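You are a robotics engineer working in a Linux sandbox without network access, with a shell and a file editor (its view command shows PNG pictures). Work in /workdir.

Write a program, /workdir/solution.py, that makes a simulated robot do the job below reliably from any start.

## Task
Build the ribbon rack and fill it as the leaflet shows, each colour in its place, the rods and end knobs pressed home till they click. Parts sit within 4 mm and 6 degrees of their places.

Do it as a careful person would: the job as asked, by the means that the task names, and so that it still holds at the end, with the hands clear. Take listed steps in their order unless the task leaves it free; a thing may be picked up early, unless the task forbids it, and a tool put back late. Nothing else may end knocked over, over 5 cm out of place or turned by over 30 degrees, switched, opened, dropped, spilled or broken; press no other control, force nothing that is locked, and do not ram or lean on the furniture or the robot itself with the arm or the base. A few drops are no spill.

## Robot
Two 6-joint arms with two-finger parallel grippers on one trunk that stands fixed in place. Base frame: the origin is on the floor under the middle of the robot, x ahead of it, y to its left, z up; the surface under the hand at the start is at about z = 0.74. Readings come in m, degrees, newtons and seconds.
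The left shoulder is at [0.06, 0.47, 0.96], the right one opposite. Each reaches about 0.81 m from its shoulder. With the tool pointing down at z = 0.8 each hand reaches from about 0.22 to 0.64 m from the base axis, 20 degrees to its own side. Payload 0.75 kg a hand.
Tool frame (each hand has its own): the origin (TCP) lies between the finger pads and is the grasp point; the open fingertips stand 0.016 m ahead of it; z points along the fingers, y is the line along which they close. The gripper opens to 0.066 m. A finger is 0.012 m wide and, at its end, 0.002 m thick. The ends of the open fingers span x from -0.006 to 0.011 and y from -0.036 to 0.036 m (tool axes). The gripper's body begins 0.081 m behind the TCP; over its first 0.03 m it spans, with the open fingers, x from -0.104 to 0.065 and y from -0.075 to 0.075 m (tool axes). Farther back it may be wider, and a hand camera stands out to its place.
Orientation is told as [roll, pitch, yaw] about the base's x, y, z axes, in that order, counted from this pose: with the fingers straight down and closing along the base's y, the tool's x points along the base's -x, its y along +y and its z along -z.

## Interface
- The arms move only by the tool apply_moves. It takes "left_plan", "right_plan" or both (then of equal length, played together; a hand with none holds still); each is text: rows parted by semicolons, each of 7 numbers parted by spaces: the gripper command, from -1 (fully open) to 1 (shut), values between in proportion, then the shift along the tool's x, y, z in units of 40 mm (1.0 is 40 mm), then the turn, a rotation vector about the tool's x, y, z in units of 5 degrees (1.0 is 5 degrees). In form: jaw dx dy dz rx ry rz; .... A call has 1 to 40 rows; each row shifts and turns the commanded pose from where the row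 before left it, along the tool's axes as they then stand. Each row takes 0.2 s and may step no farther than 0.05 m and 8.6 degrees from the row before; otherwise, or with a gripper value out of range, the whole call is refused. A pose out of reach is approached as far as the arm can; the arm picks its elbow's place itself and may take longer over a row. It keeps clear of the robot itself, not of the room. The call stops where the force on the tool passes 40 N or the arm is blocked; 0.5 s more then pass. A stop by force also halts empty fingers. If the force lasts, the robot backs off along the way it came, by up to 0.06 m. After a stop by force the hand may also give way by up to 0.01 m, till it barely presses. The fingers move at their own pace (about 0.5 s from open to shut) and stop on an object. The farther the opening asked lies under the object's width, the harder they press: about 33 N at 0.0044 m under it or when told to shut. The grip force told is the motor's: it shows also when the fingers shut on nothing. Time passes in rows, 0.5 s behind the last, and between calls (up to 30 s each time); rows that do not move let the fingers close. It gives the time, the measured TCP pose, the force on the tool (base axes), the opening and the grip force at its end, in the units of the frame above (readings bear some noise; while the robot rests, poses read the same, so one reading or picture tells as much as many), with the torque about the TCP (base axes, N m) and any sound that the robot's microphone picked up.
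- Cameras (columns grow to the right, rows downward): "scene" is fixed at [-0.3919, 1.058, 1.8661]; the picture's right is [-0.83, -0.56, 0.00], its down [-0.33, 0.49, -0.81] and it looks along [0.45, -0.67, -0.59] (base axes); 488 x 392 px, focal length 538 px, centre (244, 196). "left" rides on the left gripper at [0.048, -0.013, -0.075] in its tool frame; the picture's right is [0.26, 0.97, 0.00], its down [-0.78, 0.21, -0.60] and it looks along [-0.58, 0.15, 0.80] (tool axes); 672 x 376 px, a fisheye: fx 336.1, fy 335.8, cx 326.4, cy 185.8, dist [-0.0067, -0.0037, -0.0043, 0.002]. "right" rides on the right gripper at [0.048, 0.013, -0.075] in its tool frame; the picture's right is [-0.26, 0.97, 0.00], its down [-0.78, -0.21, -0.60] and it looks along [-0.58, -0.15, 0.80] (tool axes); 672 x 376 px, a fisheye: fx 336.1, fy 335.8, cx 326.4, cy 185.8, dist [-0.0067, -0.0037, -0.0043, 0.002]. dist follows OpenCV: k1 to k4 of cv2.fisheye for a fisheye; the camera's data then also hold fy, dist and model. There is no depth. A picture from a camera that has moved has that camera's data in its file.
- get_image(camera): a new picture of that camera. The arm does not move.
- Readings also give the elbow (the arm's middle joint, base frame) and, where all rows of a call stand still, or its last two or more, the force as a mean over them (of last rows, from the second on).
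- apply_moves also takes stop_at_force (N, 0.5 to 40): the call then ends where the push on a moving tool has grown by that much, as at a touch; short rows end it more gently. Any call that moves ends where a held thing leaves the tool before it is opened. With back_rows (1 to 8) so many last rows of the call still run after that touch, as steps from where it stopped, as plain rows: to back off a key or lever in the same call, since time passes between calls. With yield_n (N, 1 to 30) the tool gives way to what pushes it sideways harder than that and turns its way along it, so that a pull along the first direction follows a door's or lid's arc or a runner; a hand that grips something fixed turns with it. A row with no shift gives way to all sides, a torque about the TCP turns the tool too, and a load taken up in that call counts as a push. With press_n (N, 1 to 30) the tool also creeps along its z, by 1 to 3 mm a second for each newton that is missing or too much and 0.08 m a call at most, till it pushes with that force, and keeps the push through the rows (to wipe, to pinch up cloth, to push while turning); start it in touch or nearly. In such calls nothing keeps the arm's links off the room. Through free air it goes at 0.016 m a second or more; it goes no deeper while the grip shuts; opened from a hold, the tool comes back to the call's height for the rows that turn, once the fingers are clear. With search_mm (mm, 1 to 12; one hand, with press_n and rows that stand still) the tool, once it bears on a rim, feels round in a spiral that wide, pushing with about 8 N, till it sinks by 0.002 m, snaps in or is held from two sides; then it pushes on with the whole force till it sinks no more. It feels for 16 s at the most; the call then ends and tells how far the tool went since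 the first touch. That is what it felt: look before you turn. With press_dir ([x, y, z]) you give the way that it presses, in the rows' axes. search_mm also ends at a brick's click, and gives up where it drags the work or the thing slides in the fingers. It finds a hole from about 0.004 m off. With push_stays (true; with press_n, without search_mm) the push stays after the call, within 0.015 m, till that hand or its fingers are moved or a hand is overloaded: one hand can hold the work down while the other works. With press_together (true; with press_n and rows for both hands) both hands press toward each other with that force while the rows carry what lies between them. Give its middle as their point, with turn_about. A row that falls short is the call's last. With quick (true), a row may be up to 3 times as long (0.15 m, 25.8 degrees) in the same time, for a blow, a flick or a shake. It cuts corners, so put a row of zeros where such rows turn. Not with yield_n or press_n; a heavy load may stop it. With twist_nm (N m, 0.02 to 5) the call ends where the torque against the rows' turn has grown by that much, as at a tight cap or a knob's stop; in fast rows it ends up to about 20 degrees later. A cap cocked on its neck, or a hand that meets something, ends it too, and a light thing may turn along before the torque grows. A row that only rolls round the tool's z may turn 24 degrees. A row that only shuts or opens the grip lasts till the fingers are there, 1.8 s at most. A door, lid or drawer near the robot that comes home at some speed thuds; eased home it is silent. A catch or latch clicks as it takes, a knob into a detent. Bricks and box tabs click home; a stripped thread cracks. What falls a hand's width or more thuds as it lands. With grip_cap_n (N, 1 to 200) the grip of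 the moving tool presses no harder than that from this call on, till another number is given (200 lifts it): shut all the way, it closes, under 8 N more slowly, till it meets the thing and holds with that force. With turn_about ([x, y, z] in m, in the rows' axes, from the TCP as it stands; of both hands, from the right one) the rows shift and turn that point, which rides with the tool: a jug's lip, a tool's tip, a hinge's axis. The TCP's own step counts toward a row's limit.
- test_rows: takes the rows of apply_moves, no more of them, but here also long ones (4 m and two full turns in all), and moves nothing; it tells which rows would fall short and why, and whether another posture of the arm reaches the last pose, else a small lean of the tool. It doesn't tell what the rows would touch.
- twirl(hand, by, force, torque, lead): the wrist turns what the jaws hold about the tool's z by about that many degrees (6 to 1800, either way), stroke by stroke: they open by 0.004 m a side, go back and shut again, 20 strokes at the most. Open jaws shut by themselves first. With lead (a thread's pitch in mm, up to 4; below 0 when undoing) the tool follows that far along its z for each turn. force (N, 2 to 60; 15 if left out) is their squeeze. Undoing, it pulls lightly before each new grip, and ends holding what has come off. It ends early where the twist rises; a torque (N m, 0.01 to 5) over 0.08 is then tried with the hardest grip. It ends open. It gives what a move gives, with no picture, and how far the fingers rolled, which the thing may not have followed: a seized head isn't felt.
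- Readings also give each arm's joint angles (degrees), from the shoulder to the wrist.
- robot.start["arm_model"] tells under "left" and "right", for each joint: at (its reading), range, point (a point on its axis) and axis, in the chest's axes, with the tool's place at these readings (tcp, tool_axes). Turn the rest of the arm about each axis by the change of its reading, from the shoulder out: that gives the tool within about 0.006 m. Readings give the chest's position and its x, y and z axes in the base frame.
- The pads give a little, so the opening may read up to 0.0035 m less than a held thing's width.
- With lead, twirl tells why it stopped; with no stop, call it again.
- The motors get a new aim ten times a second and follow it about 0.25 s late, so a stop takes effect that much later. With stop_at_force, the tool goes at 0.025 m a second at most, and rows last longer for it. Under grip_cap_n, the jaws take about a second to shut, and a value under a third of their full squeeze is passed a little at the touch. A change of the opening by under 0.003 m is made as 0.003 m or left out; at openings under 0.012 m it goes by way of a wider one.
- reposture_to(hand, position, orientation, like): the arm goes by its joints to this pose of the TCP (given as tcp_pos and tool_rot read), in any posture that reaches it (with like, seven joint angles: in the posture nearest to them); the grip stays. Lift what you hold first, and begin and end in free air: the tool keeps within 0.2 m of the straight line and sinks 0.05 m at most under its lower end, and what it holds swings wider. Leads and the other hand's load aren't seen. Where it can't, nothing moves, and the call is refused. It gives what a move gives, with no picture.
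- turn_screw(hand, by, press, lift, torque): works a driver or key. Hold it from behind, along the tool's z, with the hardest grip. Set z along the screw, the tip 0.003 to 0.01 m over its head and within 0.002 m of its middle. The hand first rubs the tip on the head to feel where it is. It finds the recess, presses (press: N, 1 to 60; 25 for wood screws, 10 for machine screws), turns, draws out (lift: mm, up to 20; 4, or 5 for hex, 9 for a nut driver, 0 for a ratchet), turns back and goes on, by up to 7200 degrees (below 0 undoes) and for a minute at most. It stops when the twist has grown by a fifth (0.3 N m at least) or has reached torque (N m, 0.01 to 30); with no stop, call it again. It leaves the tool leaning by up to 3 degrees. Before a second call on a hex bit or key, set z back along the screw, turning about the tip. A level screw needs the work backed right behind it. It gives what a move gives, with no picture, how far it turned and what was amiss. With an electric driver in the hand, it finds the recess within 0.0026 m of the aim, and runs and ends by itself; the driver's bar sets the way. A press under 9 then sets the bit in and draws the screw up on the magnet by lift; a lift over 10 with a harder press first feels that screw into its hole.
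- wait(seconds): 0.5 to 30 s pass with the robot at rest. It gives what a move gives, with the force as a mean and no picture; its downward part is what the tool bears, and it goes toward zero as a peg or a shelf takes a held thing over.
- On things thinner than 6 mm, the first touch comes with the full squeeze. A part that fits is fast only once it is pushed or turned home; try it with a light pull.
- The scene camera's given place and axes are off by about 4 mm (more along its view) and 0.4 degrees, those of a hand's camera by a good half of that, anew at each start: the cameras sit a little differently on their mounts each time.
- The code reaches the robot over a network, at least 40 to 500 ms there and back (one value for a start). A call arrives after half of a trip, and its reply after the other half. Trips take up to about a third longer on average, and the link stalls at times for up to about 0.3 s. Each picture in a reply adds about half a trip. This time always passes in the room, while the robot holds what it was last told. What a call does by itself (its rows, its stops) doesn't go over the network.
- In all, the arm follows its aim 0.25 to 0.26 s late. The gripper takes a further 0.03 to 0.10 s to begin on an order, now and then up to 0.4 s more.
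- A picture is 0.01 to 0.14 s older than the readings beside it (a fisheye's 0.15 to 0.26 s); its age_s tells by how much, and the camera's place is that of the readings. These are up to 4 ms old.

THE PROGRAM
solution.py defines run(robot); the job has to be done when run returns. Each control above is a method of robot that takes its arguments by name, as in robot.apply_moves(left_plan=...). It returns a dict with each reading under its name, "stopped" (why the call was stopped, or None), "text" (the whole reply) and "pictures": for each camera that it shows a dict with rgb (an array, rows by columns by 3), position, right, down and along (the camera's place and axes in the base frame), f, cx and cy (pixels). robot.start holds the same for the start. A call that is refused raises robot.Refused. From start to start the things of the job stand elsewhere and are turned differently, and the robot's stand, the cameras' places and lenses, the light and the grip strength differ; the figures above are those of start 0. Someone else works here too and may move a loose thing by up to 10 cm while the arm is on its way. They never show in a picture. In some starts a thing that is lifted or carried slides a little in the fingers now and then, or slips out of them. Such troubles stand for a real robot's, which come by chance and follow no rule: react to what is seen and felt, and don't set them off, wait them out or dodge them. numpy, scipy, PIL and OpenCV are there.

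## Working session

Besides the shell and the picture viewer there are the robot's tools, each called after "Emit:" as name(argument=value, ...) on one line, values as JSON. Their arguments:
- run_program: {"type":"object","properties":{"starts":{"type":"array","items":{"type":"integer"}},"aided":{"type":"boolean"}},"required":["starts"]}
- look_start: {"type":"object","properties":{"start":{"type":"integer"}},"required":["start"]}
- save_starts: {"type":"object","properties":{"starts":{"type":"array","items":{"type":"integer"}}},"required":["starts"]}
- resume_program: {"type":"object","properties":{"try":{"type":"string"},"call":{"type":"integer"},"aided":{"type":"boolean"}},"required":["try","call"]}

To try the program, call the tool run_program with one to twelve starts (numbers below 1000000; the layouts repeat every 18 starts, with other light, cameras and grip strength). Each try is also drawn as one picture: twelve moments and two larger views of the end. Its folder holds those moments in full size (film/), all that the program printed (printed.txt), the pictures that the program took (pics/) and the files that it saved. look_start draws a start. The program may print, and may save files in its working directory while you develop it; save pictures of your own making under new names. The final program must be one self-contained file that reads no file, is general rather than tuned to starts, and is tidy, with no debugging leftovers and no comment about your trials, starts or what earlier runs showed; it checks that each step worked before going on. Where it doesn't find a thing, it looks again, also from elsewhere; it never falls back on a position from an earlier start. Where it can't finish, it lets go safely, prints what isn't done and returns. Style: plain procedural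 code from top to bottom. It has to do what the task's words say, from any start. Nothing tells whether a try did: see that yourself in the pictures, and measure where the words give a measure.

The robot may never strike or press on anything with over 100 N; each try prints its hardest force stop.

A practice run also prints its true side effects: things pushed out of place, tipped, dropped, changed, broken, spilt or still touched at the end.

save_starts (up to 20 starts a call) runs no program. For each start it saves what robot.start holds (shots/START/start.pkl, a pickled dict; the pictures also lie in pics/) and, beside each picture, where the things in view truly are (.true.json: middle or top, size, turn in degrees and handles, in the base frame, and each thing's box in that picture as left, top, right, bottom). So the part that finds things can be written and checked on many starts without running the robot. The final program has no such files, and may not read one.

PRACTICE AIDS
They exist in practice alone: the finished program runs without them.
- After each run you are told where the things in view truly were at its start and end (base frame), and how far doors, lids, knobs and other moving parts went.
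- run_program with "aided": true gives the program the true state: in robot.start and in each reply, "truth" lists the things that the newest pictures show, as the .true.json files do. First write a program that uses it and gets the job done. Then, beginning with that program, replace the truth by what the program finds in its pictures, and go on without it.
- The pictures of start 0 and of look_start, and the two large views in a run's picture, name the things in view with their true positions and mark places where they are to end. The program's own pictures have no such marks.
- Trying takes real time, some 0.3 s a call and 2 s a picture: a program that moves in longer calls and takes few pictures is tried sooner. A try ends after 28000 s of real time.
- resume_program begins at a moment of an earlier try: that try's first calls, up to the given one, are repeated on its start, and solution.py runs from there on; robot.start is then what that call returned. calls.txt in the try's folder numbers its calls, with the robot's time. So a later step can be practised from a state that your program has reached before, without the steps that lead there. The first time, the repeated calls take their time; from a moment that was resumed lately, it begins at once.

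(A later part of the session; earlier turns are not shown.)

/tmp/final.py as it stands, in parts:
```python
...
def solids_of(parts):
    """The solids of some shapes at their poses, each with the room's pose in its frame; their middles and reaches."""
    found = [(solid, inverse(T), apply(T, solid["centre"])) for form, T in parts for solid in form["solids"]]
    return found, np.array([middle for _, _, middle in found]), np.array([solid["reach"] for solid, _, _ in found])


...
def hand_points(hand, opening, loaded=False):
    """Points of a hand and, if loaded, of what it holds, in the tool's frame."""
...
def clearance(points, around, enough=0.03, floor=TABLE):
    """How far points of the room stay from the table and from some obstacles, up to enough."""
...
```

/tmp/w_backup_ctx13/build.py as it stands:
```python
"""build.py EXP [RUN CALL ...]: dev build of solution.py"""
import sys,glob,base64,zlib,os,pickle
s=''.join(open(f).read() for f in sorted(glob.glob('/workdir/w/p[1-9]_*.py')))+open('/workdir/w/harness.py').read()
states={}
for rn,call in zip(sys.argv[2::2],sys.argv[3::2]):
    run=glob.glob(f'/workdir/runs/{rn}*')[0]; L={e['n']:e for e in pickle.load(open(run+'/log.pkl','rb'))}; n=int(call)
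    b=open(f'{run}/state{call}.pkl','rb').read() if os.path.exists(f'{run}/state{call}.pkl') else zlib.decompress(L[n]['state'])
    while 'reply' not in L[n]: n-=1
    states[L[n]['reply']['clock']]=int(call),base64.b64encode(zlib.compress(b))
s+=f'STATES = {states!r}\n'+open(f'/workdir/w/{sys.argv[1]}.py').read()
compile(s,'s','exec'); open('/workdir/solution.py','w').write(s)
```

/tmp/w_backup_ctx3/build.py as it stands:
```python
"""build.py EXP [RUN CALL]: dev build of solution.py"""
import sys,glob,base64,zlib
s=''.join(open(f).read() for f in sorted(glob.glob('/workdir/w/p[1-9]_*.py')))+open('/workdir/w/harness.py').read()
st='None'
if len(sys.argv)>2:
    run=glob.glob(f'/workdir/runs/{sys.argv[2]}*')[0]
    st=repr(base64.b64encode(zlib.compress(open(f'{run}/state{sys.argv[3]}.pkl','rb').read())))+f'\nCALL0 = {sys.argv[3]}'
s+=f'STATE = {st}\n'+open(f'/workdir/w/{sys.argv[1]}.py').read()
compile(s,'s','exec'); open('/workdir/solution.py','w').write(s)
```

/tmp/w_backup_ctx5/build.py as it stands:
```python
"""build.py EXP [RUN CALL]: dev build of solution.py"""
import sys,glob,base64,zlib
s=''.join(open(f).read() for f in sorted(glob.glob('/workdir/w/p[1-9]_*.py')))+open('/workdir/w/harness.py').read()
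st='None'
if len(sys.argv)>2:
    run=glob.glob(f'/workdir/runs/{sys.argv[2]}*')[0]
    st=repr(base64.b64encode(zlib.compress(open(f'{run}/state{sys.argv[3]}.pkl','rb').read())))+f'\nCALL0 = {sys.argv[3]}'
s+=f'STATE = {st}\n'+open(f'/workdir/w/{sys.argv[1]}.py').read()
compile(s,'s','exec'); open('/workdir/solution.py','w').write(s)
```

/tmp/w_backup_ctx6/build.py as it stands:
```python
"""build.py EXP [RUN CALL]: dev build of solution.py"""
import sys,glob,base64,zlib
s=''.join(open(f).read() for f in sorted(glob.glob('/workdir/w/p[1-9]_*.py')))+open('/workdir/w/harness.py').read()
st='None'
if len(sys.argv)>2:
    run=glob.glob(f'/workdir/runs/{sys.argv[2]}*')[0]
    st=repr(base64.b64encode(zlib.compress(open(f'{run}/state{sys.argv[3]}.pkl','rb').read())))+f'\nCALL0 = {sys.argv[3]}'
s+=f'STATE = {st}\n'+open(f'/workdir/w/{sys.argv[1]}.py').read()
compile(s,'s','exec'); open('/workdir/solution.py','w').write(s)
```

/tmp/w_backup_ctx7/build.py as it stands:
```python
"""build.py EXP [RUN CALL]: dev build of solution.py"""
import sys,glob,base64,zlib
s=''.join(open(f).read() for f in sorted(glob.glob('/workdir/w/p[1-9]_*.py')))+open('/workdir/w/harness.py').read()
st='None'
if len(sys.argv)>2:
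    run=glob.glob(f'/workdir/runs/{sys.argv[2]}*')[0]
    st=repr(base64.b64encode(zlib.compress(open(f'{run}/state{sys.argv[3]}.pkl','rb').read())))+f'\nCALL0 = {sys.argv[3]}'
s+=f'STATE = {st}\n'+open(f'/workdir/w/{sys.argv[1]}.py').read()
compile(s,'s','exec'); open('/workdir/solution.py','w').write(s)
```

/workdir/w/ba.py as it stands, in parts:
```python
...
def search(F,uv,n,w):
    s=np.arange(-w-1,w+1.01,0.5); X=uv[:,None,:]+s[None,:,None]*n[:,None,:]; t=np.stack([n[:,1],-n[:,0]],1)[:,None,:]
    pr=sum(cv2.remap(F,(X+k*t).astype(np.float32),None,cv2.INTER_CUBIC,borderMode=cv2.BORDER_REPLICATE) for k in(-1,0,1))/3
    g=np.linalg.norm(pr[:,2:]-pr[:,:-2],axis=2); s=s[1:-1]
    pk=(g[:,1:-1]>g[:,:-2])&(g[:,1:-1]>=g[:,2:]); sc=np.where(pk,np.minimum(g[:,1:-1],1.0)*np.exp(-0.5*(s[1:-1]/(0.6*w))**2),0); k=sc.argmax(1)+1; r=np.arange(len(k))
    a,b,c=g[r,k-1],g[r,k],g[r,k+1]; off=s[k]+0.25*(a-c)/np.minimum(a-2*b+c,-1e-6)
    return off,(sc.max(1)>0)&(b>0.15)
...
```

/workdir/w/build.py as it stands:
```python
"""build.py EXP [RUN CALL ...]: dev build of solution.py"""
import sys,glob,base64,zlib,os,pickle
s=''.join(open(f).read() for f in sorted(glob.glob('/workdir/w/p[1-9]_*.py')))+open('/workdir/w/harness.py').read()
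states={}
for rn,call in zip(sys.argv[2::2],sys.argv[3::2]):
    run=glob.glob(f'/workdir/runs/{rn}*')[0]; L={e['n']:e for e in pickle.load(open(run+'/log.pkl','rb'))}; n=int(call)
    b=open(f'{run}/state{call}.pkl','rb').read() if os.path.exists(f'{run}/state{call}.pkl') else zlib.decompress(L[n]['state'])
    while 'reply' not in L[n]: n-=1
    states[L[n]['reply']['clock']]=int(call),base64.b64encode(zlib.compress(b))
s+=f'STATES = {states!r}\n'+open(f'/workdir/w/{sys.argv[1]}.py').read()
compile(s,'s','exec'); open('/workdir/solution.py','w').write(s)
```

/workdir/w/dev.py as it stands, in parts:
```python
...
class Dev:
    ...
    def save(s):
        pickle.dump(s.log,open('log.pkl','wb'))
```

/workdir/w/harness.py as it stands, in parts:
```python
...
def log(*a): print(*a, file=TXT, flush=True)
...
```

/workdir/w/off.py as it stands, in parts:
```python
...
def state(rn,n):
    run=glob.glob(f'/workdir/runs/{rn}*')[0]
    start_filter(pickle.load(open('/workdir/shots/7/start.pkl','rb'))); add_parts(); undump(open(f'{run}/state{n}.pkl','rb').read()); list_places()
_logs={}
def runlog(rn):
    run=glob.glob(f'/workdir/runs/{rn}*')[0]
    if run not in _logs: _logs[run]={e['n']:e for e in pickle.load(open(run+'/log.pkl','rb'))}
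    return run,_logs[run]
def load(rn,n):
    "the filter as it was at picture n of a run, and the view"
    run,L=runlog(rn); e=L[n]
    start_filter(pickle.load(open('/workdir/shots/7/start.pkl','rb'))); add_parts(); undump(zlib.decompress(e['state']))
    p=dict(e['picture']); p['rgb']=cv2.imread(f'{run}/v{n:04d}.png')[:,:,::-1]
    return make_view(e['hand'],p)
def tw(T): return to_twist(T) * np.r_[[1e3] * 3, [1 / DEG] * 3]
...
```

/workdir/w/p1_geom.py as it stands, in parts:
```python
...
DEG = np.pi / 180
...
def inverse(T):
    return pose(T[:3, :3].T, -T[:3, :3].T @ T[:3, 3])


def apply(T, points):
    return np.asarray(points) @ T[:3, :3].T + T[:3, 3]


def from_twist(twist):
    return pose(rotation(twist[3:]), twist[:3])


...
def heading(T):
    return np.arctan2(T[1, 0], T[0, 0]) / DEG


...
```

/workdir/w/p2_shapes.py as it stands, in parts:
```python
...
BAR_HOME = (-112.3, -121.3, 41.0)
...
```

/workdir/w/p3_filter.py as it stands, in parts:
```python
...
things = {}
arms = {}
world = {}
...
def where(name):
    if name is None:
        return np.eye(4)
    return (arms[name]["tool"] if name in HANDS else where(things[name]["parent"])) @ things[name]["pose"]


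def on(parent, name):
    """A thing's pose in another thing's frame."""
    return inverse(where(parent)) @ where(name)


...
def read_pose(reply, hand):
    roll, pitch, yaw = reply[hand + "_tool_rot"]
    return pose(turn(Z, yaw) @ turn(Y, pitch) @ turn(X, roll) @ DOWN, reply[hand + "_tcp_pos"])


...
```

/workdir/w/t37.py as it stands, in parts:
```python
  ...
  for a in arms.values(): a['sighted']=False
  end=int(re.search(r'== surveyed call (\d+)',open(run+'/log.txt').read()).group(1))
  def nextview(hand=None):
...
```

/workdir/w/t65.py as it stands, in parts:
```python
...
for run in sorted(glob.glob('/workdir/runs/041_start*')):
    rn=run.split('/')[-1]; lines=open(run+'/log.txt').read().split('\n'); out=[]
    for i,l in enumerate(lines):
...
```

```bash
cd /workdir/w; grep -n "^FINGER_BODY" -A32 p2_shapes.py; cat > t67.py <<'E'
from off import *
for n in (441,443,445):
    v=load('052_start366',n)
    around=solids_of([(things['bar']['shape'],where('bar'))])
    P=apply(where('left'),hand_points('left',arms['left']['gap']))
    print(n,'clear',clearance(P,around,0.2,0)*1e3,'bar',tw(where('bar')),'left',tw(where('left')),'lowest body',P[hand_points('left',arms['left']['gap'])[:,2]<-0.07][:,2].min())
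    print('   bar in tool', apply(inverse(where('left'))@where('bar'),np.array([[0,-.06,0],[0,.06,0]]))*1e3, 'mat',tw(where('mat')))
E
python3 t67.py; python3 build.py x15
```

```text
174:FINGER_BODY = [[(9.5, 0, 15.7), (-1.4, 0, 15.7), (8.4, 2.4, 15.7), (-1, 2.4, 15.7), (13.1, 12.5, -8), (-10, 12.5, -8),
175-                (19.5, 25, -37), (-21, 25, -37), (19.5, 5, -37), (-21, 5, -37)],
176-               [(x, y, z) for x, z in ((19.5, -37), (26.5, -43), (28, -52), (22, -85), (-25, -85), (-31, -50),
177-                                       (-21, -37)) for y in (5.5, 28)]]
178-
179-
180-def finger_shape(side, outlined):
181-    """A finger with its inner face at y = 0; outlined: with the edges that the hand's own camera sees."""
182-    mirror = np.array([1, side, 1])
183-    marks = []
184-    for outline in FINGER_OUTLINE if outlined else []:
185-        outline = np.array(outline) * mirror
186-        for a, b in zip(outline, outline[1:]):
187-            out = np.cross(b - a, a - [48, 0, -75])
188-            out = unit(out) * np.sign(out @ (a - mirror * [5, 6, -10]))
189-            marks.append(straight_edge(a, b, out, out, CREASE))
190-    return shape("finger", [hull(np.array(corners) * mirror) for corners in FINGER_BODY], marks)
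191-
192-
193-def hand_shape():
194-    return shape("finger", [block((-40, 30), (-75, 75), (-125, -81)), block((-110, -30), (-24, 24), (-135, -81)),
195-                            block((25, 65), (-25, 25), (-100, -72)), drum((0, 0, 0), Z, -230, -125, 36, sides=False)])
441 clear 103.48324690801465 bar [324.26 390.82 776.5   -3.58  -0.99  10.56] left [347.98  66.47 819.06 101.72  88.36 -52.8 ] lowest body 0.8071941267009717
   bar in tool [[ 181.69  -49.63 -191.49]
 [ 253.13  -87.72 -280.07]] mat [455.06 394.05 739.87  -0.04  -0.02   2.18]
443 clear 34.03810069997159 bar [324.26 390.82 776.5   -3.58  -0.99  10.56] left [413.23 304.72 822.32 105.2  109.25 -33.66] lowest body 0.8438426562557043
   bar in tool [[ 49.   -76.65  17.78]
 [150.51 -94.34 -43.73]] mat [455.06 394.04 739.87  -0.04  -0.02   2.17]
445 clear 20.43545539419844 bar [324.25 390.83 776.49  -3.58  -0.99  10.56] left [415.74 280.88 790.36 104.93 109.23 -33.  ] lowest body 0.8121996064554969
   bar in tool [[ 50.26 -78.42 -22.8 ]
 [151.83 -95.59 -84.37]] mat [454.73 394.38 739.87  -0.03  -0.02   2.21]
```

Emit:
resume_program(try="052_start366", call=442)

```text
start 366: the program ran to its end; ended at 848 s after 3 calls; force stops 0; side effects: none; picture: runs/053_start366/film.png
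truly, at the start (base frame, m): rack base middle [0.434, -0.023, 0.754], turned -103.0 degrees; rack upright middle [0.448, 0.394, 0.828], turned 3.0 degrees; ribbon spool middle [0.459, -0.285, 0.774], turned -2.0 degrees; ribbon spool middle [0.554, -0.345, 0.774], turned -2.0 degrees; ribbon spool middle [0.361, -0.281, 0.774], turned -2.0 degrees; ribbon spool middle [0.559, -0.233, 0.774], turned -2.0 degrees; ribbon spool middle [0.454, -0.397, 0.774], turned -2.0 degrees; ribbon spool middle [0.358, -0.337, 0.774], turned -2.0 degrees; ribbon spool middle [0.557, -0.289, 0.774], turned -2.0 degrees; ribbon spool middle [0.356, -0.393, 0.774], turned -2.0 degrees; ribbon spool middle [0.461, -0.229, 0.774], turned -2.0 degrees; ribbon spool middle [0.552, -0.4, 0.774], turned -2.0 degrees; ribbon spool middle [0.363, -0.225, 0.774], turned -2.0 degrees; ribbon spool middle [0.456, -0.341, 0.774], turned -2.0 degrees; guide bar middle [0.317, 0.39, 0.763], turned -79.0 degrees; long rod middle [0.572, 0.285, 0.762], turned 3.0 degrees
truly, at the end (base frame, m): rack base middle [0.382, -0.039, 0.754], turned -98.0 degrees; rack upright middle [0.407, 0.033, 0.828], turned -8.0 degrees; ribbon spool middle [0.333, 0.017, 0.808], turned -9.0 degrees; ribbon spool middle [0.33, -0.001, 0.808], turned -9.0 degrees; ribbon spool middle [0.327, -0.019, 0.808], turned -9.0 degrees; ribbon spool middle [0.325, -0.037, 0.808], turned 171.0 degrees; ribbon spool middle [0.322, -0.055, 0.808], turned 172.0 degrees; ribbon spool middle [0.403, 0.007, 0.843], turned 171.0 degrees; ribbon spool middle [0.396, -0.048, 0.843], turned 172.0 degrees; ribbon spool middle [0.398, -0.029, 0.843], turned 171.0 degrees; ribbon spool middle [0.401, -0.011, 0.843], turned -9.0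 degrees; ribbon spool middle [0.469, -0.04, 0.878], turned -8.0 degrees; ribbon spool middle [0.472, -0.023, 0.878], turned -8.0 degrees; ribbon spool middle [0.475, -0.003, 0.878], turned 172.0 degrees; guide bar middle [0.315, 0.391, 0.763], turned -80.0 degrees; end knob middle [0.32, -0.076, 0.81], turned -8.0 degrees
{'left_tcp_pos': [0.402, 0.3049, 0.8211], 'left_tool_rot': [2.2, -34.3, -93.7], 'left_wrist_force': [4.3, -0.1, -2.7], 'left_mean force': [4.49, -0.71, -2.96], 'left_wrist_torque': [-0.04, 0.08, -0.08], 'left_finger_gap': 0.0426, 'left_grip_force': 0.1, 'left_joint angles': [8.7, 20.1, 0.0, 121.4, 51.4, 45.5, -123.8], "left joints allow a turn about the tool's z of": [50.0, -300.0]}
calls 3 real 4
```

Emit:
resume_program(try="052_start366", call=445)

```text
start 366: the program ran to its end; ended at 851 s after 3 calls; force stops 0; side effects: none; picture: runs/054_start366/film.png
truly, at the start (base frame, m): rack base middle [0.434, -0.023, 0.754], turned -103.0 degrees; rack upright middle [0.448, 0.394, 0.828], turned 3.0 degrees; ribbon spool middle [0.459, -0.285, 0.774], turned -2.0 degrees; ribbon spool middle [0.554, -0.345, 0.774], turned -2.0 degrees; ribbon spool middle [0.361, -0.281, 0.774], turned -2.0 degrees; ribbon spool middle [0.559, -0.233, 0.774], turned -2.0 degrees; ribbon spool middle [0.454, -0.397, 0.774], turned -2.0 degrees; ribbon spool middle [0.358, -0.337, 0.774], turned -2.0 degrees; ribbon spool middle [0.557, -0.289, 0.774], turned -2.0 degrees; ribbon spool middle [0.356, -0.393, 0.774], turned -2.0 degrees; ribbon spool middle [0.461, -0.229, 0.774], turned -2.0 degrees; ribbon spool middle [0.552, -0.4, 0.774], turned -2.0 degrees; ribbon spool middle [0.363, -0.225, 0.774], turned -2.0 degrees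; ribbon spool middle [0.456, -0.341, 0.774], turned -2.0 degrees; guide bar middle [0.317, 0.39, 0.763], turned -79.0 degrees; long rod middle [0.572, 0.285, 0.762], turned 3.0 degrees
truly, at the end (base frame, m): rack base middle [0.382, -0.039, 0.754], turned -98.0 degrees; rack upright middle [0.407, 0.033, 0.828], turned -8.0 degrees; ribbon spool middle [0.333, 0.017, 0.808], turned -9.0 degrees; ribbon spool middle [0.33, -0.001, 0.808], turned -9.0 degrees; ribbon spool middle [0.327, -0.019, 0.808], turned -9.0 degrees; ribbon spool middle [0.325, -0.037, 0.808], turned 171.0 degrees; ribbon spool middle [0.322, -0.055, 0.808], turned 172.0 degrees; ribbon spool middle [0.403, 0.007, 0.843], turned 171.0 degrees; ribbon spool middle [0.396, -0.048, 0.843], turned 172.0 degrees; ribbon spool middle [0.398, -0.029, 0.843], turned 171.0 degrees; ribbon spool middle [0.401, -0.011, 0.843], turned -9.0 degrees; ribbon spool middle [0.469, -0.04, 0.878], turned -8.0 degrees; ribbon spool middle [0.472, -0.023, 0.878], turned -8.0 degrees; ribbon spool middle [0.475, -0.003, 0.878], turned 172.0 degrees; guide bar middle [0.315, 0.391, 0.763], turned -80.0 degrees; end knob middle [0.32, -0.076, 0.81], turned -8.0 degrees
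{'left_tcp_pos': [0.4045, 0.2813, 0.789], 'left_tool_rot': [2.9, -34.3, -93.8], 'left_wrist_force': [-2.6, 1.5, 1.2], 'left_wrist_torque': [-0.09, 0.13, -0.09], 'left_finger_gap': 0.0426, 'left_grip_force': 0.0, 'left_joint angles': [12.5, 25.9, 0.0, 120.6, 57.9, 40.3, -128.2]}
calls 3 real 4
```

Emit:
resume_program(try="052_start366", call=446)

```text
start 366: the program ran to its end; ended at 853 s after 3 calls; force stops 0; side effects: none; picture: runs/055_start366/film.png
truly, at the start (base frame, m): rack base middle [0.434, -0.023, 0.754], turned -103.0 degrees; rack upright middle [0.448, 0.394, 0.828], turned 3.0 degrees; ribbon spool middle [0.459, -0.285, 0.774], turned -2.0 degrees; ribbon spool middle [0.554, -0.345, 0.774], turned -2.0 degrees; ribbon spool middle [0.361, -0.281, 0.774], turned -2.0 degrees; ribbon spool middle [0.559, -0.233, 0.774], turned -2.0 degrees; ribbon spool middle [0.454, -0.397, 0.774], turned -2.0 degrees; ribbon spool middle [0.358, -0.337, 0.774], turned -2.0 degrees; ribbon spool middle [0.557, -0.289, 0.774], turned -2.0 degrees; ribbon spool middle [0.356, -0.393, 0.774], turned -2.0 degrees; ribbon spool middle [0.461, -0.229, 0.774], turned -2.0 degrees; ribbon spool middle [0.552, -0.4, 0.774], turned -2.0 degrees; ribbon spool middle [0.363, -0.225, 0.774], turned -2.0 degrees; ribbon spool middle [0.456, -0.341, 0.774], turned -2.0 degrees; guide bar middle [0.317, 0.39, 0.763], turned -79.0 degrees; long rod middle [0.572, 0.285, 0.762], turned 3.0 degrees
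truly, at the end (base frame, m): rack base middle [0.382, -0.039, 0.754], turned -98.0 degrees; rack upright middle [0.407, 0.033, 0.828], turned -8.0 degrees; ribbon spool middle [0.333, 0.017, 0.808], turned -9.0 degrees; ribbon spool middle [0.33, -0.001, 0.808], turned -9.0 degrees; ribbon spool middle [0.327, -0.019, 0.808], turned -9.0 degrees; ribbon spool middle [0.325, -0.037, 0.808], turned 171.0 degrees; ribbon spool middle [0.322, -0.055, 0.808], turned 172.0 degrees; ribbon spool middle [0.403, 0.007, 0.843], turned 171.0 degrees; ribbon spool middle [0.396, -0.048, 0.843], turned 172.0 degrees; ribbon spool middle [0.398, -0.029, 0.843], turned 171.0 degrees; ribbon spool middle [0.401, -0.011, 0.843], turned -9.0 degrees; ribbon spool middle [0.469, -0.04, 0.878], turned -8.0 degrees; ribbon spool middle [0.472, -0.023, 0.878], turned -8.0 degrees; ribbon spool middle [0.475, -0.003, 0.878], turned 172.0 degrees; guide bar middle [0.315, 0.391, 0.763], turned -80.0 degrees; end knob middle [0.32, -0.076, 0.81], turned -8.0 degrees
{'left_tcp_pos': [0.4047, 0.2679, 0.7695], 'left_tool_rot': [2.9, -34.3, -93.8], 'left_wrist_force': [-3.5, 2.4, 2.6], 'left_mean force': [-3.76, 1.49, 2.2], 'left_wrist_torque': [-0.04, 0.1, -0.13], 'left_finger_gap': 0.0426, 'left_grip_force': 0.1, 'left_joint angles': [14.7, 29.5, 0.0, 119.6, 61.7, 38.0, -130.9], "left joints allow a turn about the tool's z of": [40.0, -300.0]}
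calls 3 real 3
```

```bash
cd /workdir/w; python3 - <<'E'
from PIL import Image
M=Image.new('RGB',(1500,1000))
for i,r in enumerate(('053','054','055')):
    im=Image.open(f'../runs/{r}_start366/v0003.png').crop((60,40,260,240)).resize((500,500),Image.BICUBIC); M.paste(im,(i*500,0))
    im=Image.open(f'../runs/{r}_start366/v0002.png').rotate(180).crop((0,0,376,376)).resize((500,500),Image.BICUBIC); M.paste(im,(i*500,500))
M.save('a.png')
E
```

```text
(no output)
```

View /workdir/w/a.png

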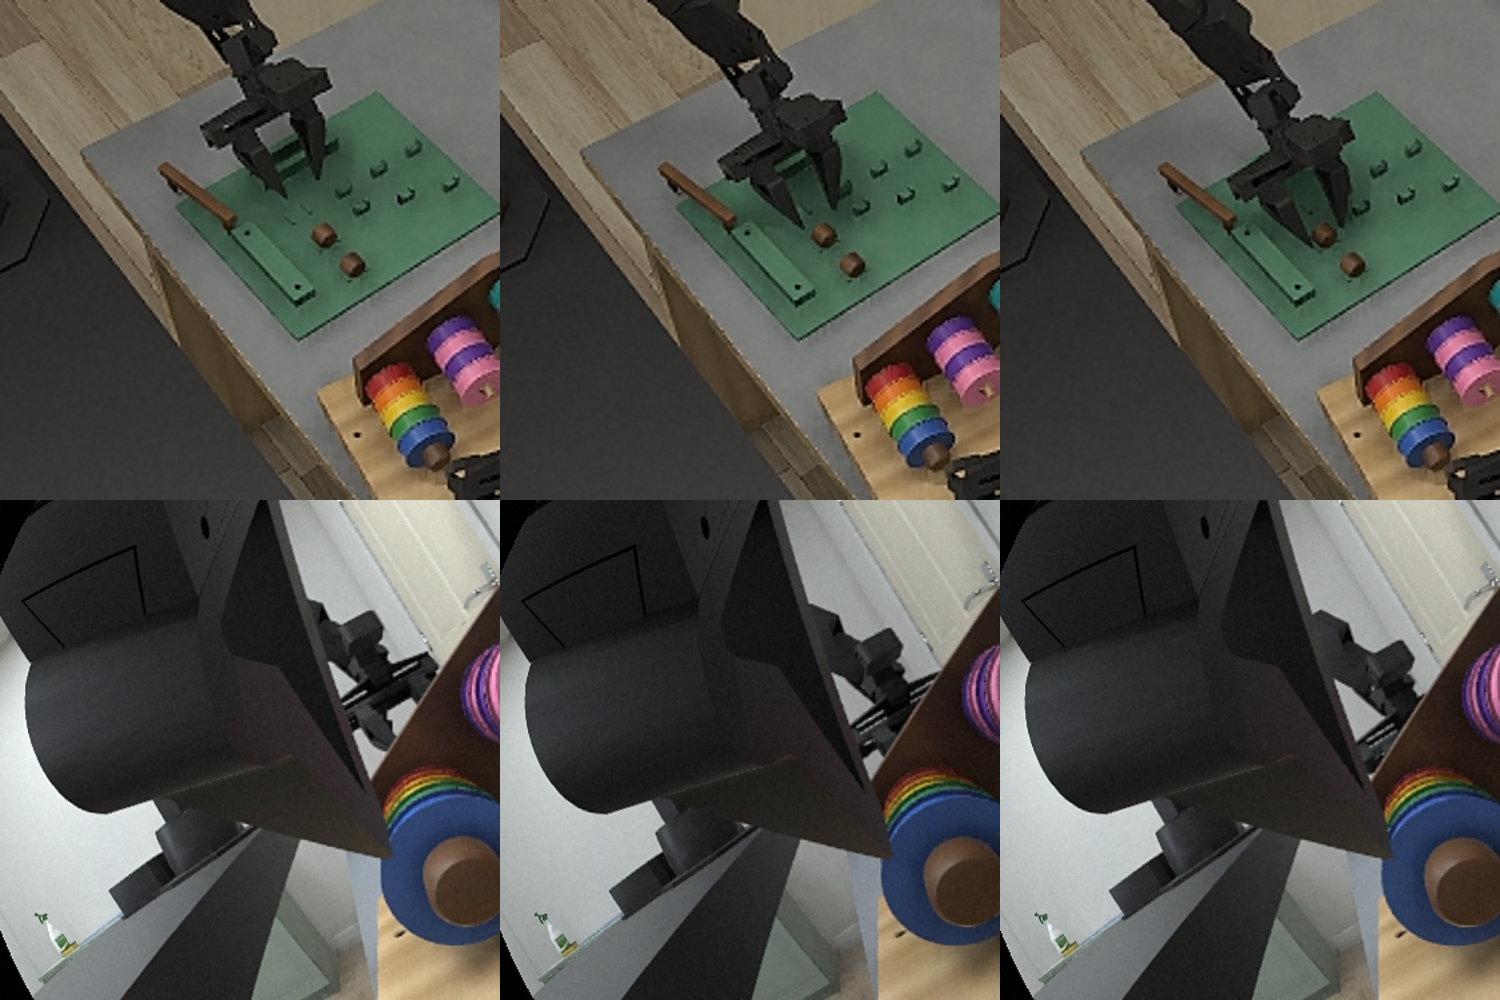

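Emit:
resume_program(try="052_start366", call=447)

```text
start 366: the program ran to its end; ended at 855 s after 3 calls; force stops 0; side effects: spool rack bar on the floor; spool rack knob1 is still touched; picture: runs/056_start366/film.png
truly, at the start (base frame, m): rack base middle [0.434, -0.023, 0.754], turned -103.0 degrees; rack upright middle [0.448, 0.394, 0.828], turned 3.0 degrees; ribbon spool middle [0.459, -0.285, 0.774], turned -2.0 degrees; ribbon spool middle [0.554, -0.345, 0.774], turned -2.0 degrees; ribbon spool middle [0.361, -0.281, 0.774], turned -2.0 degrees; ribbon spool middle [0.559, -0.233, 0.774], turned -2.0 degrees; ribbon spool middle [0.454, -0.397, 0.774], turned -2.0 degrees; ribbon spool middle [0.358, -0.337, 0.774], turned -2.0 degrees; ribbon spool middle [0.557, -0.289, 0.774], turned -2.0 degrees; ribbon spool middle [0.356, -0.393, 0.774], turned -2.0 degrees; ribbon spool middle [0.461, -0.229, 0.774], turned -2.0 degrees; ribbon spool middle [0.552, -0.4, 0.774], turned -2.0 degrees; ribbon spool middle [0.363, -0.225, 0.774], turned -2.0 degrees; ribbon spool middle [0.456, -0.341, 0.774], turned -2.0 degrees; guide bar middle [0.317, 0.39, 0.763], turned -79.0 degrees; long rod middle [0.572, 0.285, 0.762], turned 3.0 degrees
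truly, at the end (base frame, m): rack base middle [0.382, -0.039, 0.754], turned -98.0 degrees; rack upright middle [0.407, 0.033, 0.828], turned -8.0 degrees; ribbon spool middle [0.333, 0.017, 0.808], turned -9.0 degrees; ribbon spool middle [0.33, -0.001, 0.808], turned -9.0 degrees; ribbon spool middle [0.327, -0.019, 0.808], turned -9.0 degrees; ribbon spool middle [0.325, -0.037, 0.808], turned 171.0 degrees; ribbon spool middle [0.322, -0.055, 0.808], turned 172.0 degrees; ribbon spool middle [0.403, 0.007, 0.843], turned 171.0 degrees; ribbon spool middle [0.396, -0.048, 0.843], turned 172.0 degrees; ribbon spool middle [0.398, -0.029, 0.843], turned 171.0 degrees; ribbon spool middle [0.401, -0.011, 0.843], turned -9.0 degrees; ribbon spool middle [0.469, -0.04, 0.878], turned -8.0 degrees; ribbon spool middle [0.472, -0.023, 0.878], turned -8.0 degrees; ribbon spool middle [0.475, -0.003, 0.878], turned 172.0 degrees; end knob middle [0.32, -0.076, 0.81], turned -8.0 degrees; end knob middle [0.409, 0.262, 0.76], turned 3.0 degrees
{'left_tcp_pos': [0.406, 0.2672, 0.7694], 'left_tool_rot': [3.5, -34.2, -94.2], 'left_wrist_force': [-1.3, 1.7, 2.0], 'left_mean force': [-2.16, 1.04, 1.98], 'left_wrist_torque': [-0.03, 0.1, -0.13], 'left_finger_gap': 0.0248, 'left_grip_force': 32.7, 'left_joint angles': [14.8, 29.5, 0.0, 119.5, 62.1, 37.7, -131.4], "left joints allow a turn about the tool's z of": [40.0, -300.0]}
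calls 3 real 3
```

```bash
cd /workdir/w; python3 - <<'E'
from PIL import Image
import pickle
M=Image.new('RGB',(1400,700))
for i,r in enumerate(('055','056')):
    im=Image.open(f'../runs/{r}_start366/v0003.png').crop((40,40,240,240)).resize((700,700),Image.BICUBIC); M.paste(im,(i*700,0))
M.save('a.png')
L={e['n']:e for e in pickle.load(open('../runs/052_start366/log.pkl','rb'))}
print(L[447]['reply']['text']); print(L[448]['reply']['text'][:300])
E
```

```text
clock: 853.2
left_tcp_pos: [0.4061, 0.2671, 0.7695]
left_tool_rot: [3.5, -34.2, -94.2]
left_wrist_force: [-0.7, 1.8, 0.8]
left_mean force: [-2.05, 1.05, 2.12]
left_wrist_torque: [-0.07, 0.1, -0.12]
left_finger_gap: 0.0248
left_grip_force: 32.6
left_joint angles: [14.8, 29.5, 0.0, 119.5, 62.1, 37.7, -131.4]
left_elbow: [0.2531, 0.419, 1.1919]
right_tcp_pos: [0.322, -0.1206, 0.8464]
right_tool_rot: [28.2, -43.5, 62.8]
right_wrist_force: [1.4, 1.8, -1.4]
right_mean force: [1.62, 1.29, -2.27]
right_wrist_torque: [-0.02, -0.02, -0.02]
right_finger_gap: 0.0357
right_grip_force: 0.1
right_joint angles: [34.4, 22.8, 0.0, 120.2, 78.9, 45.8, -103.3]
right_elbow: [0.2009, -0.373, 1.2139]
left joints allow a turn about the tool's z of: [40.0, -300.0]
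chest position: [0.0, -0.0002, 0.9601]
chest axes: [[1.0, 0.0, 0.0], [0.0, 1.0, 0.0], [0.0, 0.0, 1.0]]
heard: thud, thud
clock: 855.2
left_tcp_pos: [0.4064, 0.2663, 0.809]
left_tool_rot: [3.3, -34.2, -94.3]
left_wrist_force: [-1.0, -0.1, -3.3]
left_mean force: [-0.54, 0.08, -3.06]
left_wrist_torque: [-0.02, 0.0, 0.05]
left_finger_gap: 0.0248
left_grip_force: 32.3
left_joint angles: [14.9, 23.2, 0.0, 119.4, 55.2, 41.1,
```

View /workdir/w/a.png

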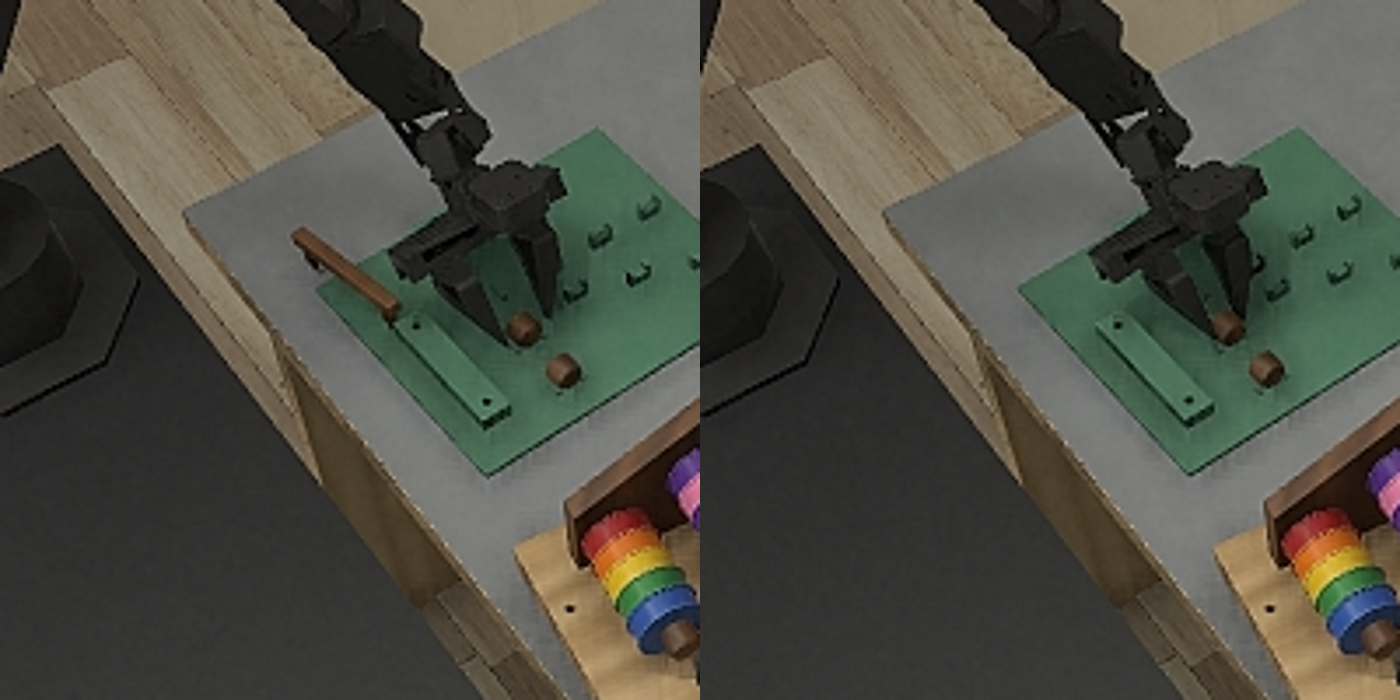

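```bash
cd /workdir/w; cat > x17.py <<'E'
def main():
    r = world["robot"]
    r.wait(seconds=4); r.get_image(camera="scene")
    print(r.apply_moves(left_plan="1 0 0 0 0 0 0")["text"][-60:])
    for k in range(7): print(r.get_image(camera="scene")["text"][-60:])
E
python3 build.py x17
```

```text
(no output)
```

Emit:
resume_program(try="052_start366", call=446)

```text
start 366: the program ran to its end; ended at 861 s after 10 calls; force stops 0; side effects: spool rack bar on the floor; spool rack knob1 is still touched; picture: runs/057_start366/film.png
truly, at the start (base frame, m): rack base middle [0.434, -0.023, 0.754], turned -103.0 degrees; rack upright middle [0.448, 0.394, 0.828], turned 3.0 degrees; ribbon spool middle [0.459, -0.285, 0.774], turned -2.0 degrees; ribbon spool middle [0.554, -0.345, 0.774], turned -2.0 degrees; ribbon spool middle [0.361, -0.281, 0.774], turned -2.0 degrees; ribbon spool middle [0.559, -0.233, 0.774], turned -2.0 degrees; ribbon spool middle [0.454, -0.397, 0.774], turned -2.0 degrees; ribbon spool middle [0.358, -0.337, 0.774], turned -2.0 degrees; ribbon spool middle [0.557, -0.289, 0.774], turned -2.0 degrees; ribbon spool middle [0.356, -0.393, 0.774], turned -2.0 degrees; ribbon spool middle [0.461, -0.229, 0.774], turned -2.0 degrees; ribbon spool middle [0.552, -0.4, 0.774], turned -2.0 degrees; ribbon spool middle [0.363, -0.225, 0.774], turned -2.0 degrees; ribbon spool middle [0.456, -0.341, 0.774], turned -2.0 degrees; guide bar middle [0.317, 0.39, 0.763], turned -79.0 degrees; long rod middle [0.572, 0.285, 0.762], turned 3.0 degrees
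truly, at the end (base frame, m): rack base middle [0.382, -0.039, 0.754], turned -98.0 degrees; rack upright middle [0.407, 0.033, 0.828], turned -8.0 degrees; ribbon spool middle [0.333, 0.017, 0.808], turned -9.0 degrees; ribbon spool middle [0.33, -0.001, 0.808], turned -9.0 degrees; ribbon spool middle [0.327, -0.019, 0.808], turned -9.0 degrees; ribbon spool middle [0.325, -0.037, 0.808], turned 171.0 degrees; ribbon spool middle [0.322, -0.055, 0.808], turned 172.0 degrees; ribbon spool middle [0.403, 0.007, 0.843], turned 171.0 degrees; ribbon spool middle [0.396, -0.048, 0.843], turned 172.0 degrees; ribbon spool middle [0.398, -0.029, 0.843], turned 171.0 degrees; ribbon spool middle [0.401, -0.011, 0.843], turned -9.0 degrees; ribbon spool middle [0.469, -0.04, 0.878], turned -8.0 degrees; ribbon spool middle [0.472, -0.023, 0.878], turned -8.0 degrees; ribbon spool middle [0.475, -0.003, 0.878], turned 172.0 degrees; end knob middle [0.32, -0.076, 0.81], turned -8.0 degrees; end knob middle [0.41, 0.262, 0.76], turned 3.0 degrees
st axes: [[1.0, 0.0, 0.0], [0.0, 1.0, 0.0], [0.0, 0.0, 1.0]]
taken
taken
taken
taken
taken
taken
taken
calls 10 real 12
```

```bash
cd /workdir/w; python3 - <<'E'
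from PIL import Image
import glob
fs=sorted(glob.glob('../runs/057_start366/v0*.png'))
M=Image.new('RGB',(1600,800))
for i,f in enumerate(fs[:8]):
    M.paste(Image.open(f).crop((50,60,210,220)).resize((400,400),Image.BICUBIC),((i%4)*400,(i//4)*400))
M.save('a.png')
E
cat ../runs/057_start366/calls.txt | tail -11
```

```text
446 851.4 s apply_moves
447 856.2 s wait
448 856.5 s get_image
449 857.9 s apply_moves
450 858.1 s get_image
451 858.6 s get_image
452 859.0 s get_image
453 859.5 s get_image
454 859.9 s get_image
455 860.3 s get_image
456 860.8 s get_image
```

View /workdir/w/a.png

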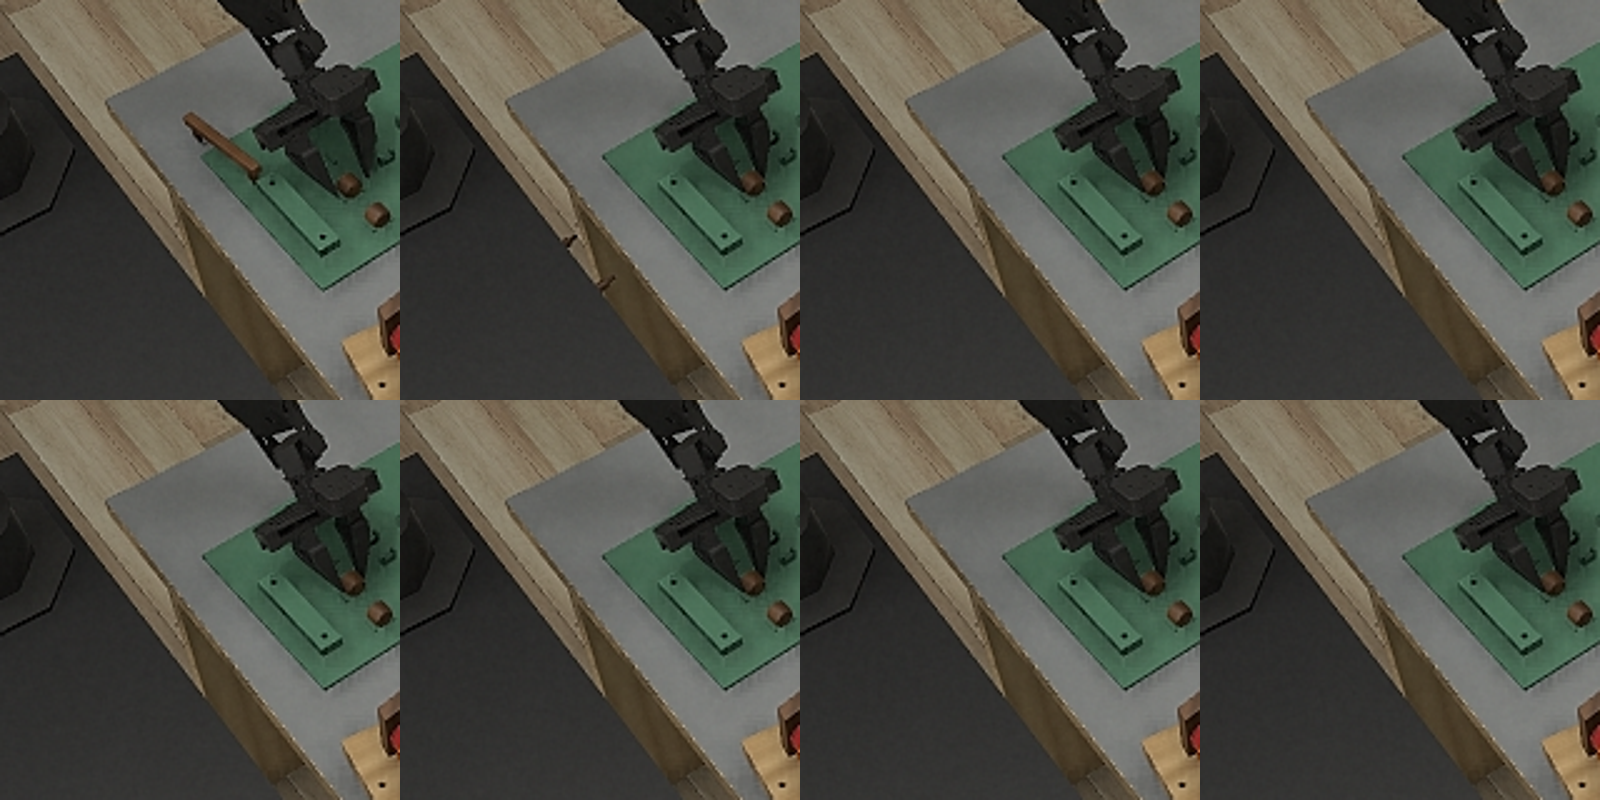

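```bash
cd /workdir/w; cat > t68.py <<'E'
from off import *
import re
for run in sorted(glob.glob('/workdir/runs/0*_start*')):
    f=run+'/log.txt'
    if not os.path.exists(f): continue
    t=open(f).read(); m=re.search(r'== surveyed call (\d+)',t)
    if not m or 'step' not in t or ' bar ' not in t: continue
    rn=os.path.basename(run)
    if int(rn[:3])<36: continue
    try: state(rn,int(m.group(1)))
    except Exception as e: print(rn,'err'); continue
    B=where('bar'); M=on('mat','bar'); edge=world['middle'][0]-0.2
    d=(apply(B,np.array([[0,-.06,0],[0,.06,0]]))[:,0]-edge)*1e3
    home=np.linalg.norm(M[:3,3]*1e3-BAR_HOME)
    s=f"{rn} up {B[2,2]:5.2f} z {B[2,3]*1e3:4.0f} home {home:4.0f} edge {d.mean():4.0f} yaw {heading(B):5.0f} inmat {M[0,3]*1e3:5.0f} {M[1,3]*1e3:5.0f}"
    if 'bar is not where' in t:
        after=t[t.index('bar is not where'):]; k=re.findall(r'see try bar \d+ \[([^\]]*)\] all \d+/(?:0\.[789]|1)',after)
        if k:
            v=np.array(k[min(1,len(k)-1)].split(),float); T=from_twist(v/np.r_[[1e3]*3,[1/DEG]*3]); s+=f"  -> up {T[2,2]:5.2f} moved {(T[:3,3]-B[:3,3])*1e3} "
        else: s+=' -> lost'
    print(s)
E
python3 t68.py; grep -n "^def bar_shape" -A10 p2_shapes.py
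```

```text
037_start329 up  1.00 z  777 home   90 edge   46 yaw   162 inmat  -155  -200
037_start332 up -0.28 z  758 home   50 edge   52 yaw   -13 inmat  -147   -94
041_start336 up  1.00 z  780 home    1 edge   87 yaw     1 inmat  -112  -121
041_start337 up  1.00 z  781 home    1 edge  102 yaw    -3 inmat  -112  -122
041_start338 up  1.00 z  777 home   65 edge   92 yaw   149 inmat  -124  -186  -> up -0.02 moved [ 22.21 -18.74 -24.92] 
041_start339 up  1.00 z  772 home   80 edge   80 yaw    51 inmat  -144  -194
041_start340 up  1.00 z  781 home    1 edge   93 yaw     3 inmat  -112  -122
041_start341 up  1.00 z  781 home    1 edge   85 yaw    -3 inmat  -112  -122
041_start342 up  1.00 z  779 home   26 edge   87 yaw   138 inmat  -116  -147
041_start343 up  1.00 z  781 home    1 edge   91 yaw    -5 inmat  -112  -122
041_start344 up -0.17 z  751 home   87 edge   50 yaw    -0 inmat  -165   -59
041_start345 up  0.99 z  777 home   34 edge   87 yaw    35 inmat  -118   -88
041_start346 up  1.00 z  777 home   61 edge   51 yaw    16 inmat  -161  -158
041_start347 up  1.00 z  775 home   91 edge   39 yaw   162 inmat  -155  -201
052_start360 up  1.00 z  779 home   26 edge   86 yaw   138 inmat  -116  -147
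052_start361 up  1.00 z  781 home    1 edge   91 yaw    -5 inmat  -112  -122
052_start362 up -0.27 z  750 home   87 edge   49 yaw    -3 inmat  -165   -59
052_start363 up  1.00 z  780 home   35 edge   88 yaw    35 inmat  -118   -87
052_start364 up  1.00 z  774 home   64 edge   54 yaw    16 inmat  -160  -163  -> up -0.06 moved [-31.82  -5.44 -25.96] 
052_start365 up  1.00 z  775 home   91 edge   38 yaw   162 inmat  -155  -201
052_start366 up  1.00 z  777 home  125 edge   65 yaw    10 inmat  -132     2  -> up -0.27 moved [  88.64 -570.05    1.76] 
052_start367 up  1.00 z  781 home    1 edge   91 yaw    -3 inmat  -112  -122
052_start368 up -0.32 z  759 home   50 edge   52 yaw   -17 inmat  -147   -94  -> up -0.05 moved [-6.93  2.75 -5.77] 
052_start369 up  1.00 z  773 home   74 edge   70 yaw    29 inmat  -128  -193
052_start370 up  1.00 z  780 home   68 edge   84 yaw    -5 inmat  -130   -56
052_start371 up  1.00 z  777 home   61 edge   63 yaw    50 inmat  -131  -180
136:def bar_shape():
137-    beam = block((-6.9, 6.9), (-63.8, 63.8), (-7.1, 7.1), (OUTLINE, OUTLINE, OUTLINE), 3)
138-    legs = [drum((0, s * BAR_LEGS, 0), Z, -BAR_SHOULDER, -7, 5.9, (OUTLINE, None)) for s in (-1, 1)]
139-    pegs = [drum((0, s * BAR_LEGS, 0), Z, 0.5 - BAR_FOOT, -BAR_SHOULDER, 2.9, (OUTLINE, None)) for s in (-1, 1)]
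140-    return shape("walnut", [beam] + legs + pegs, rounding=2.8)
141-
142-
143-ROD_HOMES = [(119.7 - 52.1 * k, -66.3, 22.3) for k in range(3)]
144-KNOB_HOMES = [(-45.3, -75.9 - 55.2 * k, 19.4) for k in range(3)]
145-BAR_HOME = (-112.3, -121.3, 41.0)
146-
```

```bash
cd /workdir/w; cat > t69.py <<'E'
import re,sys
for rn in ('041_start338','052_start364','052_start368'):
    rows=open(f'/workdir/runs/{rn}/log.txt').read().split('\n')
    s=[]
    for r in rows:
        m=re.match(r'  #(\d+) (.) see.* bar:(\d+)/([\d.]+)',r)
        if m and int(m.group(3))>15: s.append(f"{m.group(1)}:{m.group(4)[:3]}")
        m=re.match(r'step (\w+) (\w+( \d+)?)',r)
        if m and 'spool' not in r: s.append(f"[{m.group(1)[0]} {m.group(2)}]")
        if 'thud' in r: s.append('THUD'+r[2:7])
        if 'TROUBLE' in r: break
    print(rn,' '.join(s))
E
python3 t69.py
cat > t70.py <<'E'
# lateral error at the grips on the mat
import re,glob,numpy as np,pickle,zlib
from off import *
out={}
for run in sorted(glob.glob('/workdir/runs/052_start*')):
    rn=os.path.basename(run); _,L=runlog(rn); rows=open(run+'/log.txt').read().split('\n')
    for i,r in enumerate(rows):
        m=re.match(r'step (\w+) (\w+)',r)
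        if not m: continue
        seq=[x for x in rows[i+1:i+12] if re.match(r'  #\d+ . t',x)]
        k=next((j for j,x in enumerate(seq) if ' n0 ' in x),None)
        if not k: continue
        n=int(re.match(r'  #(\d+)',seq[k]).group(1)); h=m.group(1)
        at=np.array(re.search(r'at \[([^\]]*)\]',seq[k]).group(1).split(),float)
        if at[2]>900: continue
        e=np.array(re.search(r'err \[([^\]]*)\]',seq[k-1]).group(1).split(),float)
        y=read_pose(L[n]['reply'],h)[:3,1]
        d=(np.array(L[n]['reply'][h+'_tcp_pos'])-L[n-1]['reply'][h+'_tcp_pos'])@y*1e3
        out.setdefault(m.group(2),[]).append((e[:3]@y,d))
    _logs.clear()
for k,v in out.items():
    v=np.array(v); print(k,len(v),'lateral err rms %.2f max %.2f'%(np.sqrt((v[:,0]**2).mean()),abs(v[:,0]).max()),'hand shift rms %.2f max %.2f'%(np.sqrt((v[:,1]**2).mean()),abs(v[:,1]).max()))
E
python3 t70.py
```

```text
041_start338 19:0.9 21:0.9 21:0.9 36:0.9 38:0.9 40:0.8 48:0.9 50:0.9 52:0.9 60:0.9 62:0.9 64:0.9 72:0.9 74:0.9 76:0.9 84:0.9 86:0.9 88:0.9 96:0.9 [l upright] 105:0.8 108:0.9 111:0.9 114:0.9 117:0.9 120:0.9 123:0.9 [l rod 1] [r rod 1] 134:0.8 136:0.7 143:0.5 145:0.5 148:0.5 151:0.4 154:0.5
052_start364 19:0.9 21:0.9 21:0.9 36:0.4 [l upright] [l rod 1] [r rod 1] 78:0.9 80:0.9 86:0.5 88:0.4 91:0.4 94:0.4 97:0.4 [l rod 2] 111:0.6 [r rod 2] 120:0.1 122:0.1 129:0.0 131:0.0 134:0.0 137:0.0 140:0.0 [l rod 3] 154:0.4 156:0.3 [r rod 3] 163:0.2 165:0.1 206:0.0 208:0.0 210:0.0 214:0.0 232:0.0 241:0.1 243:0.1 245:0.1 249:0.0 [l knob 1] 405:0.2 407:0.3 [r knob 1] 414:0.2 416:0.1 423:0.0 425:0.0 428:0.0 431:0.0 434:0.0 [l knob 2] 464:0.7 466:0.3 [r knob 2] 483:0.0 485:0.0 488:0.0 491:0.0 494:0.0 497:0.0 [l knob 3] 512:0.4 514:0.3 [r knob 3] [l bar] 572:0.6 574:0.7
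052_start368 19:0.8 21:0.8 21:0.8 [l upright] [l rod 1] [r rod 1] 87:0.9 89:0.9 90:0.9 92:0.9 93:0.9 95:0.9 96:0.9 98:0.9 99:0.9 111:0.9 [l rod 2] 113:0.8 [r rod 2] [l rod 3] 157:0.3 159:0.6 [r rod 3] 198:0.9 207:0.1 209:0.2 211:0.1 215:0.2 224:0.2 226:0.2 228:0.2 232:0.2 249:0.3 267:0.3 387:0.4 404:0.4 [l knob 1] 406:0.2 408:0.3 [r knob 1] 427:0.6 430:0.5 433:0.4 436:0.4 447:0.5 [l knob 2] 449:0.1 451:0.0 [r knob 2] [l knob 3] [r knob 3] [l bar] 534:0.0Traceback (most recent call last):
  File "/workdir/w/t70.py", line 20, in <module>
    _logs.clear()
    ^^^^^
NameError: name '_logs' is not defined
```

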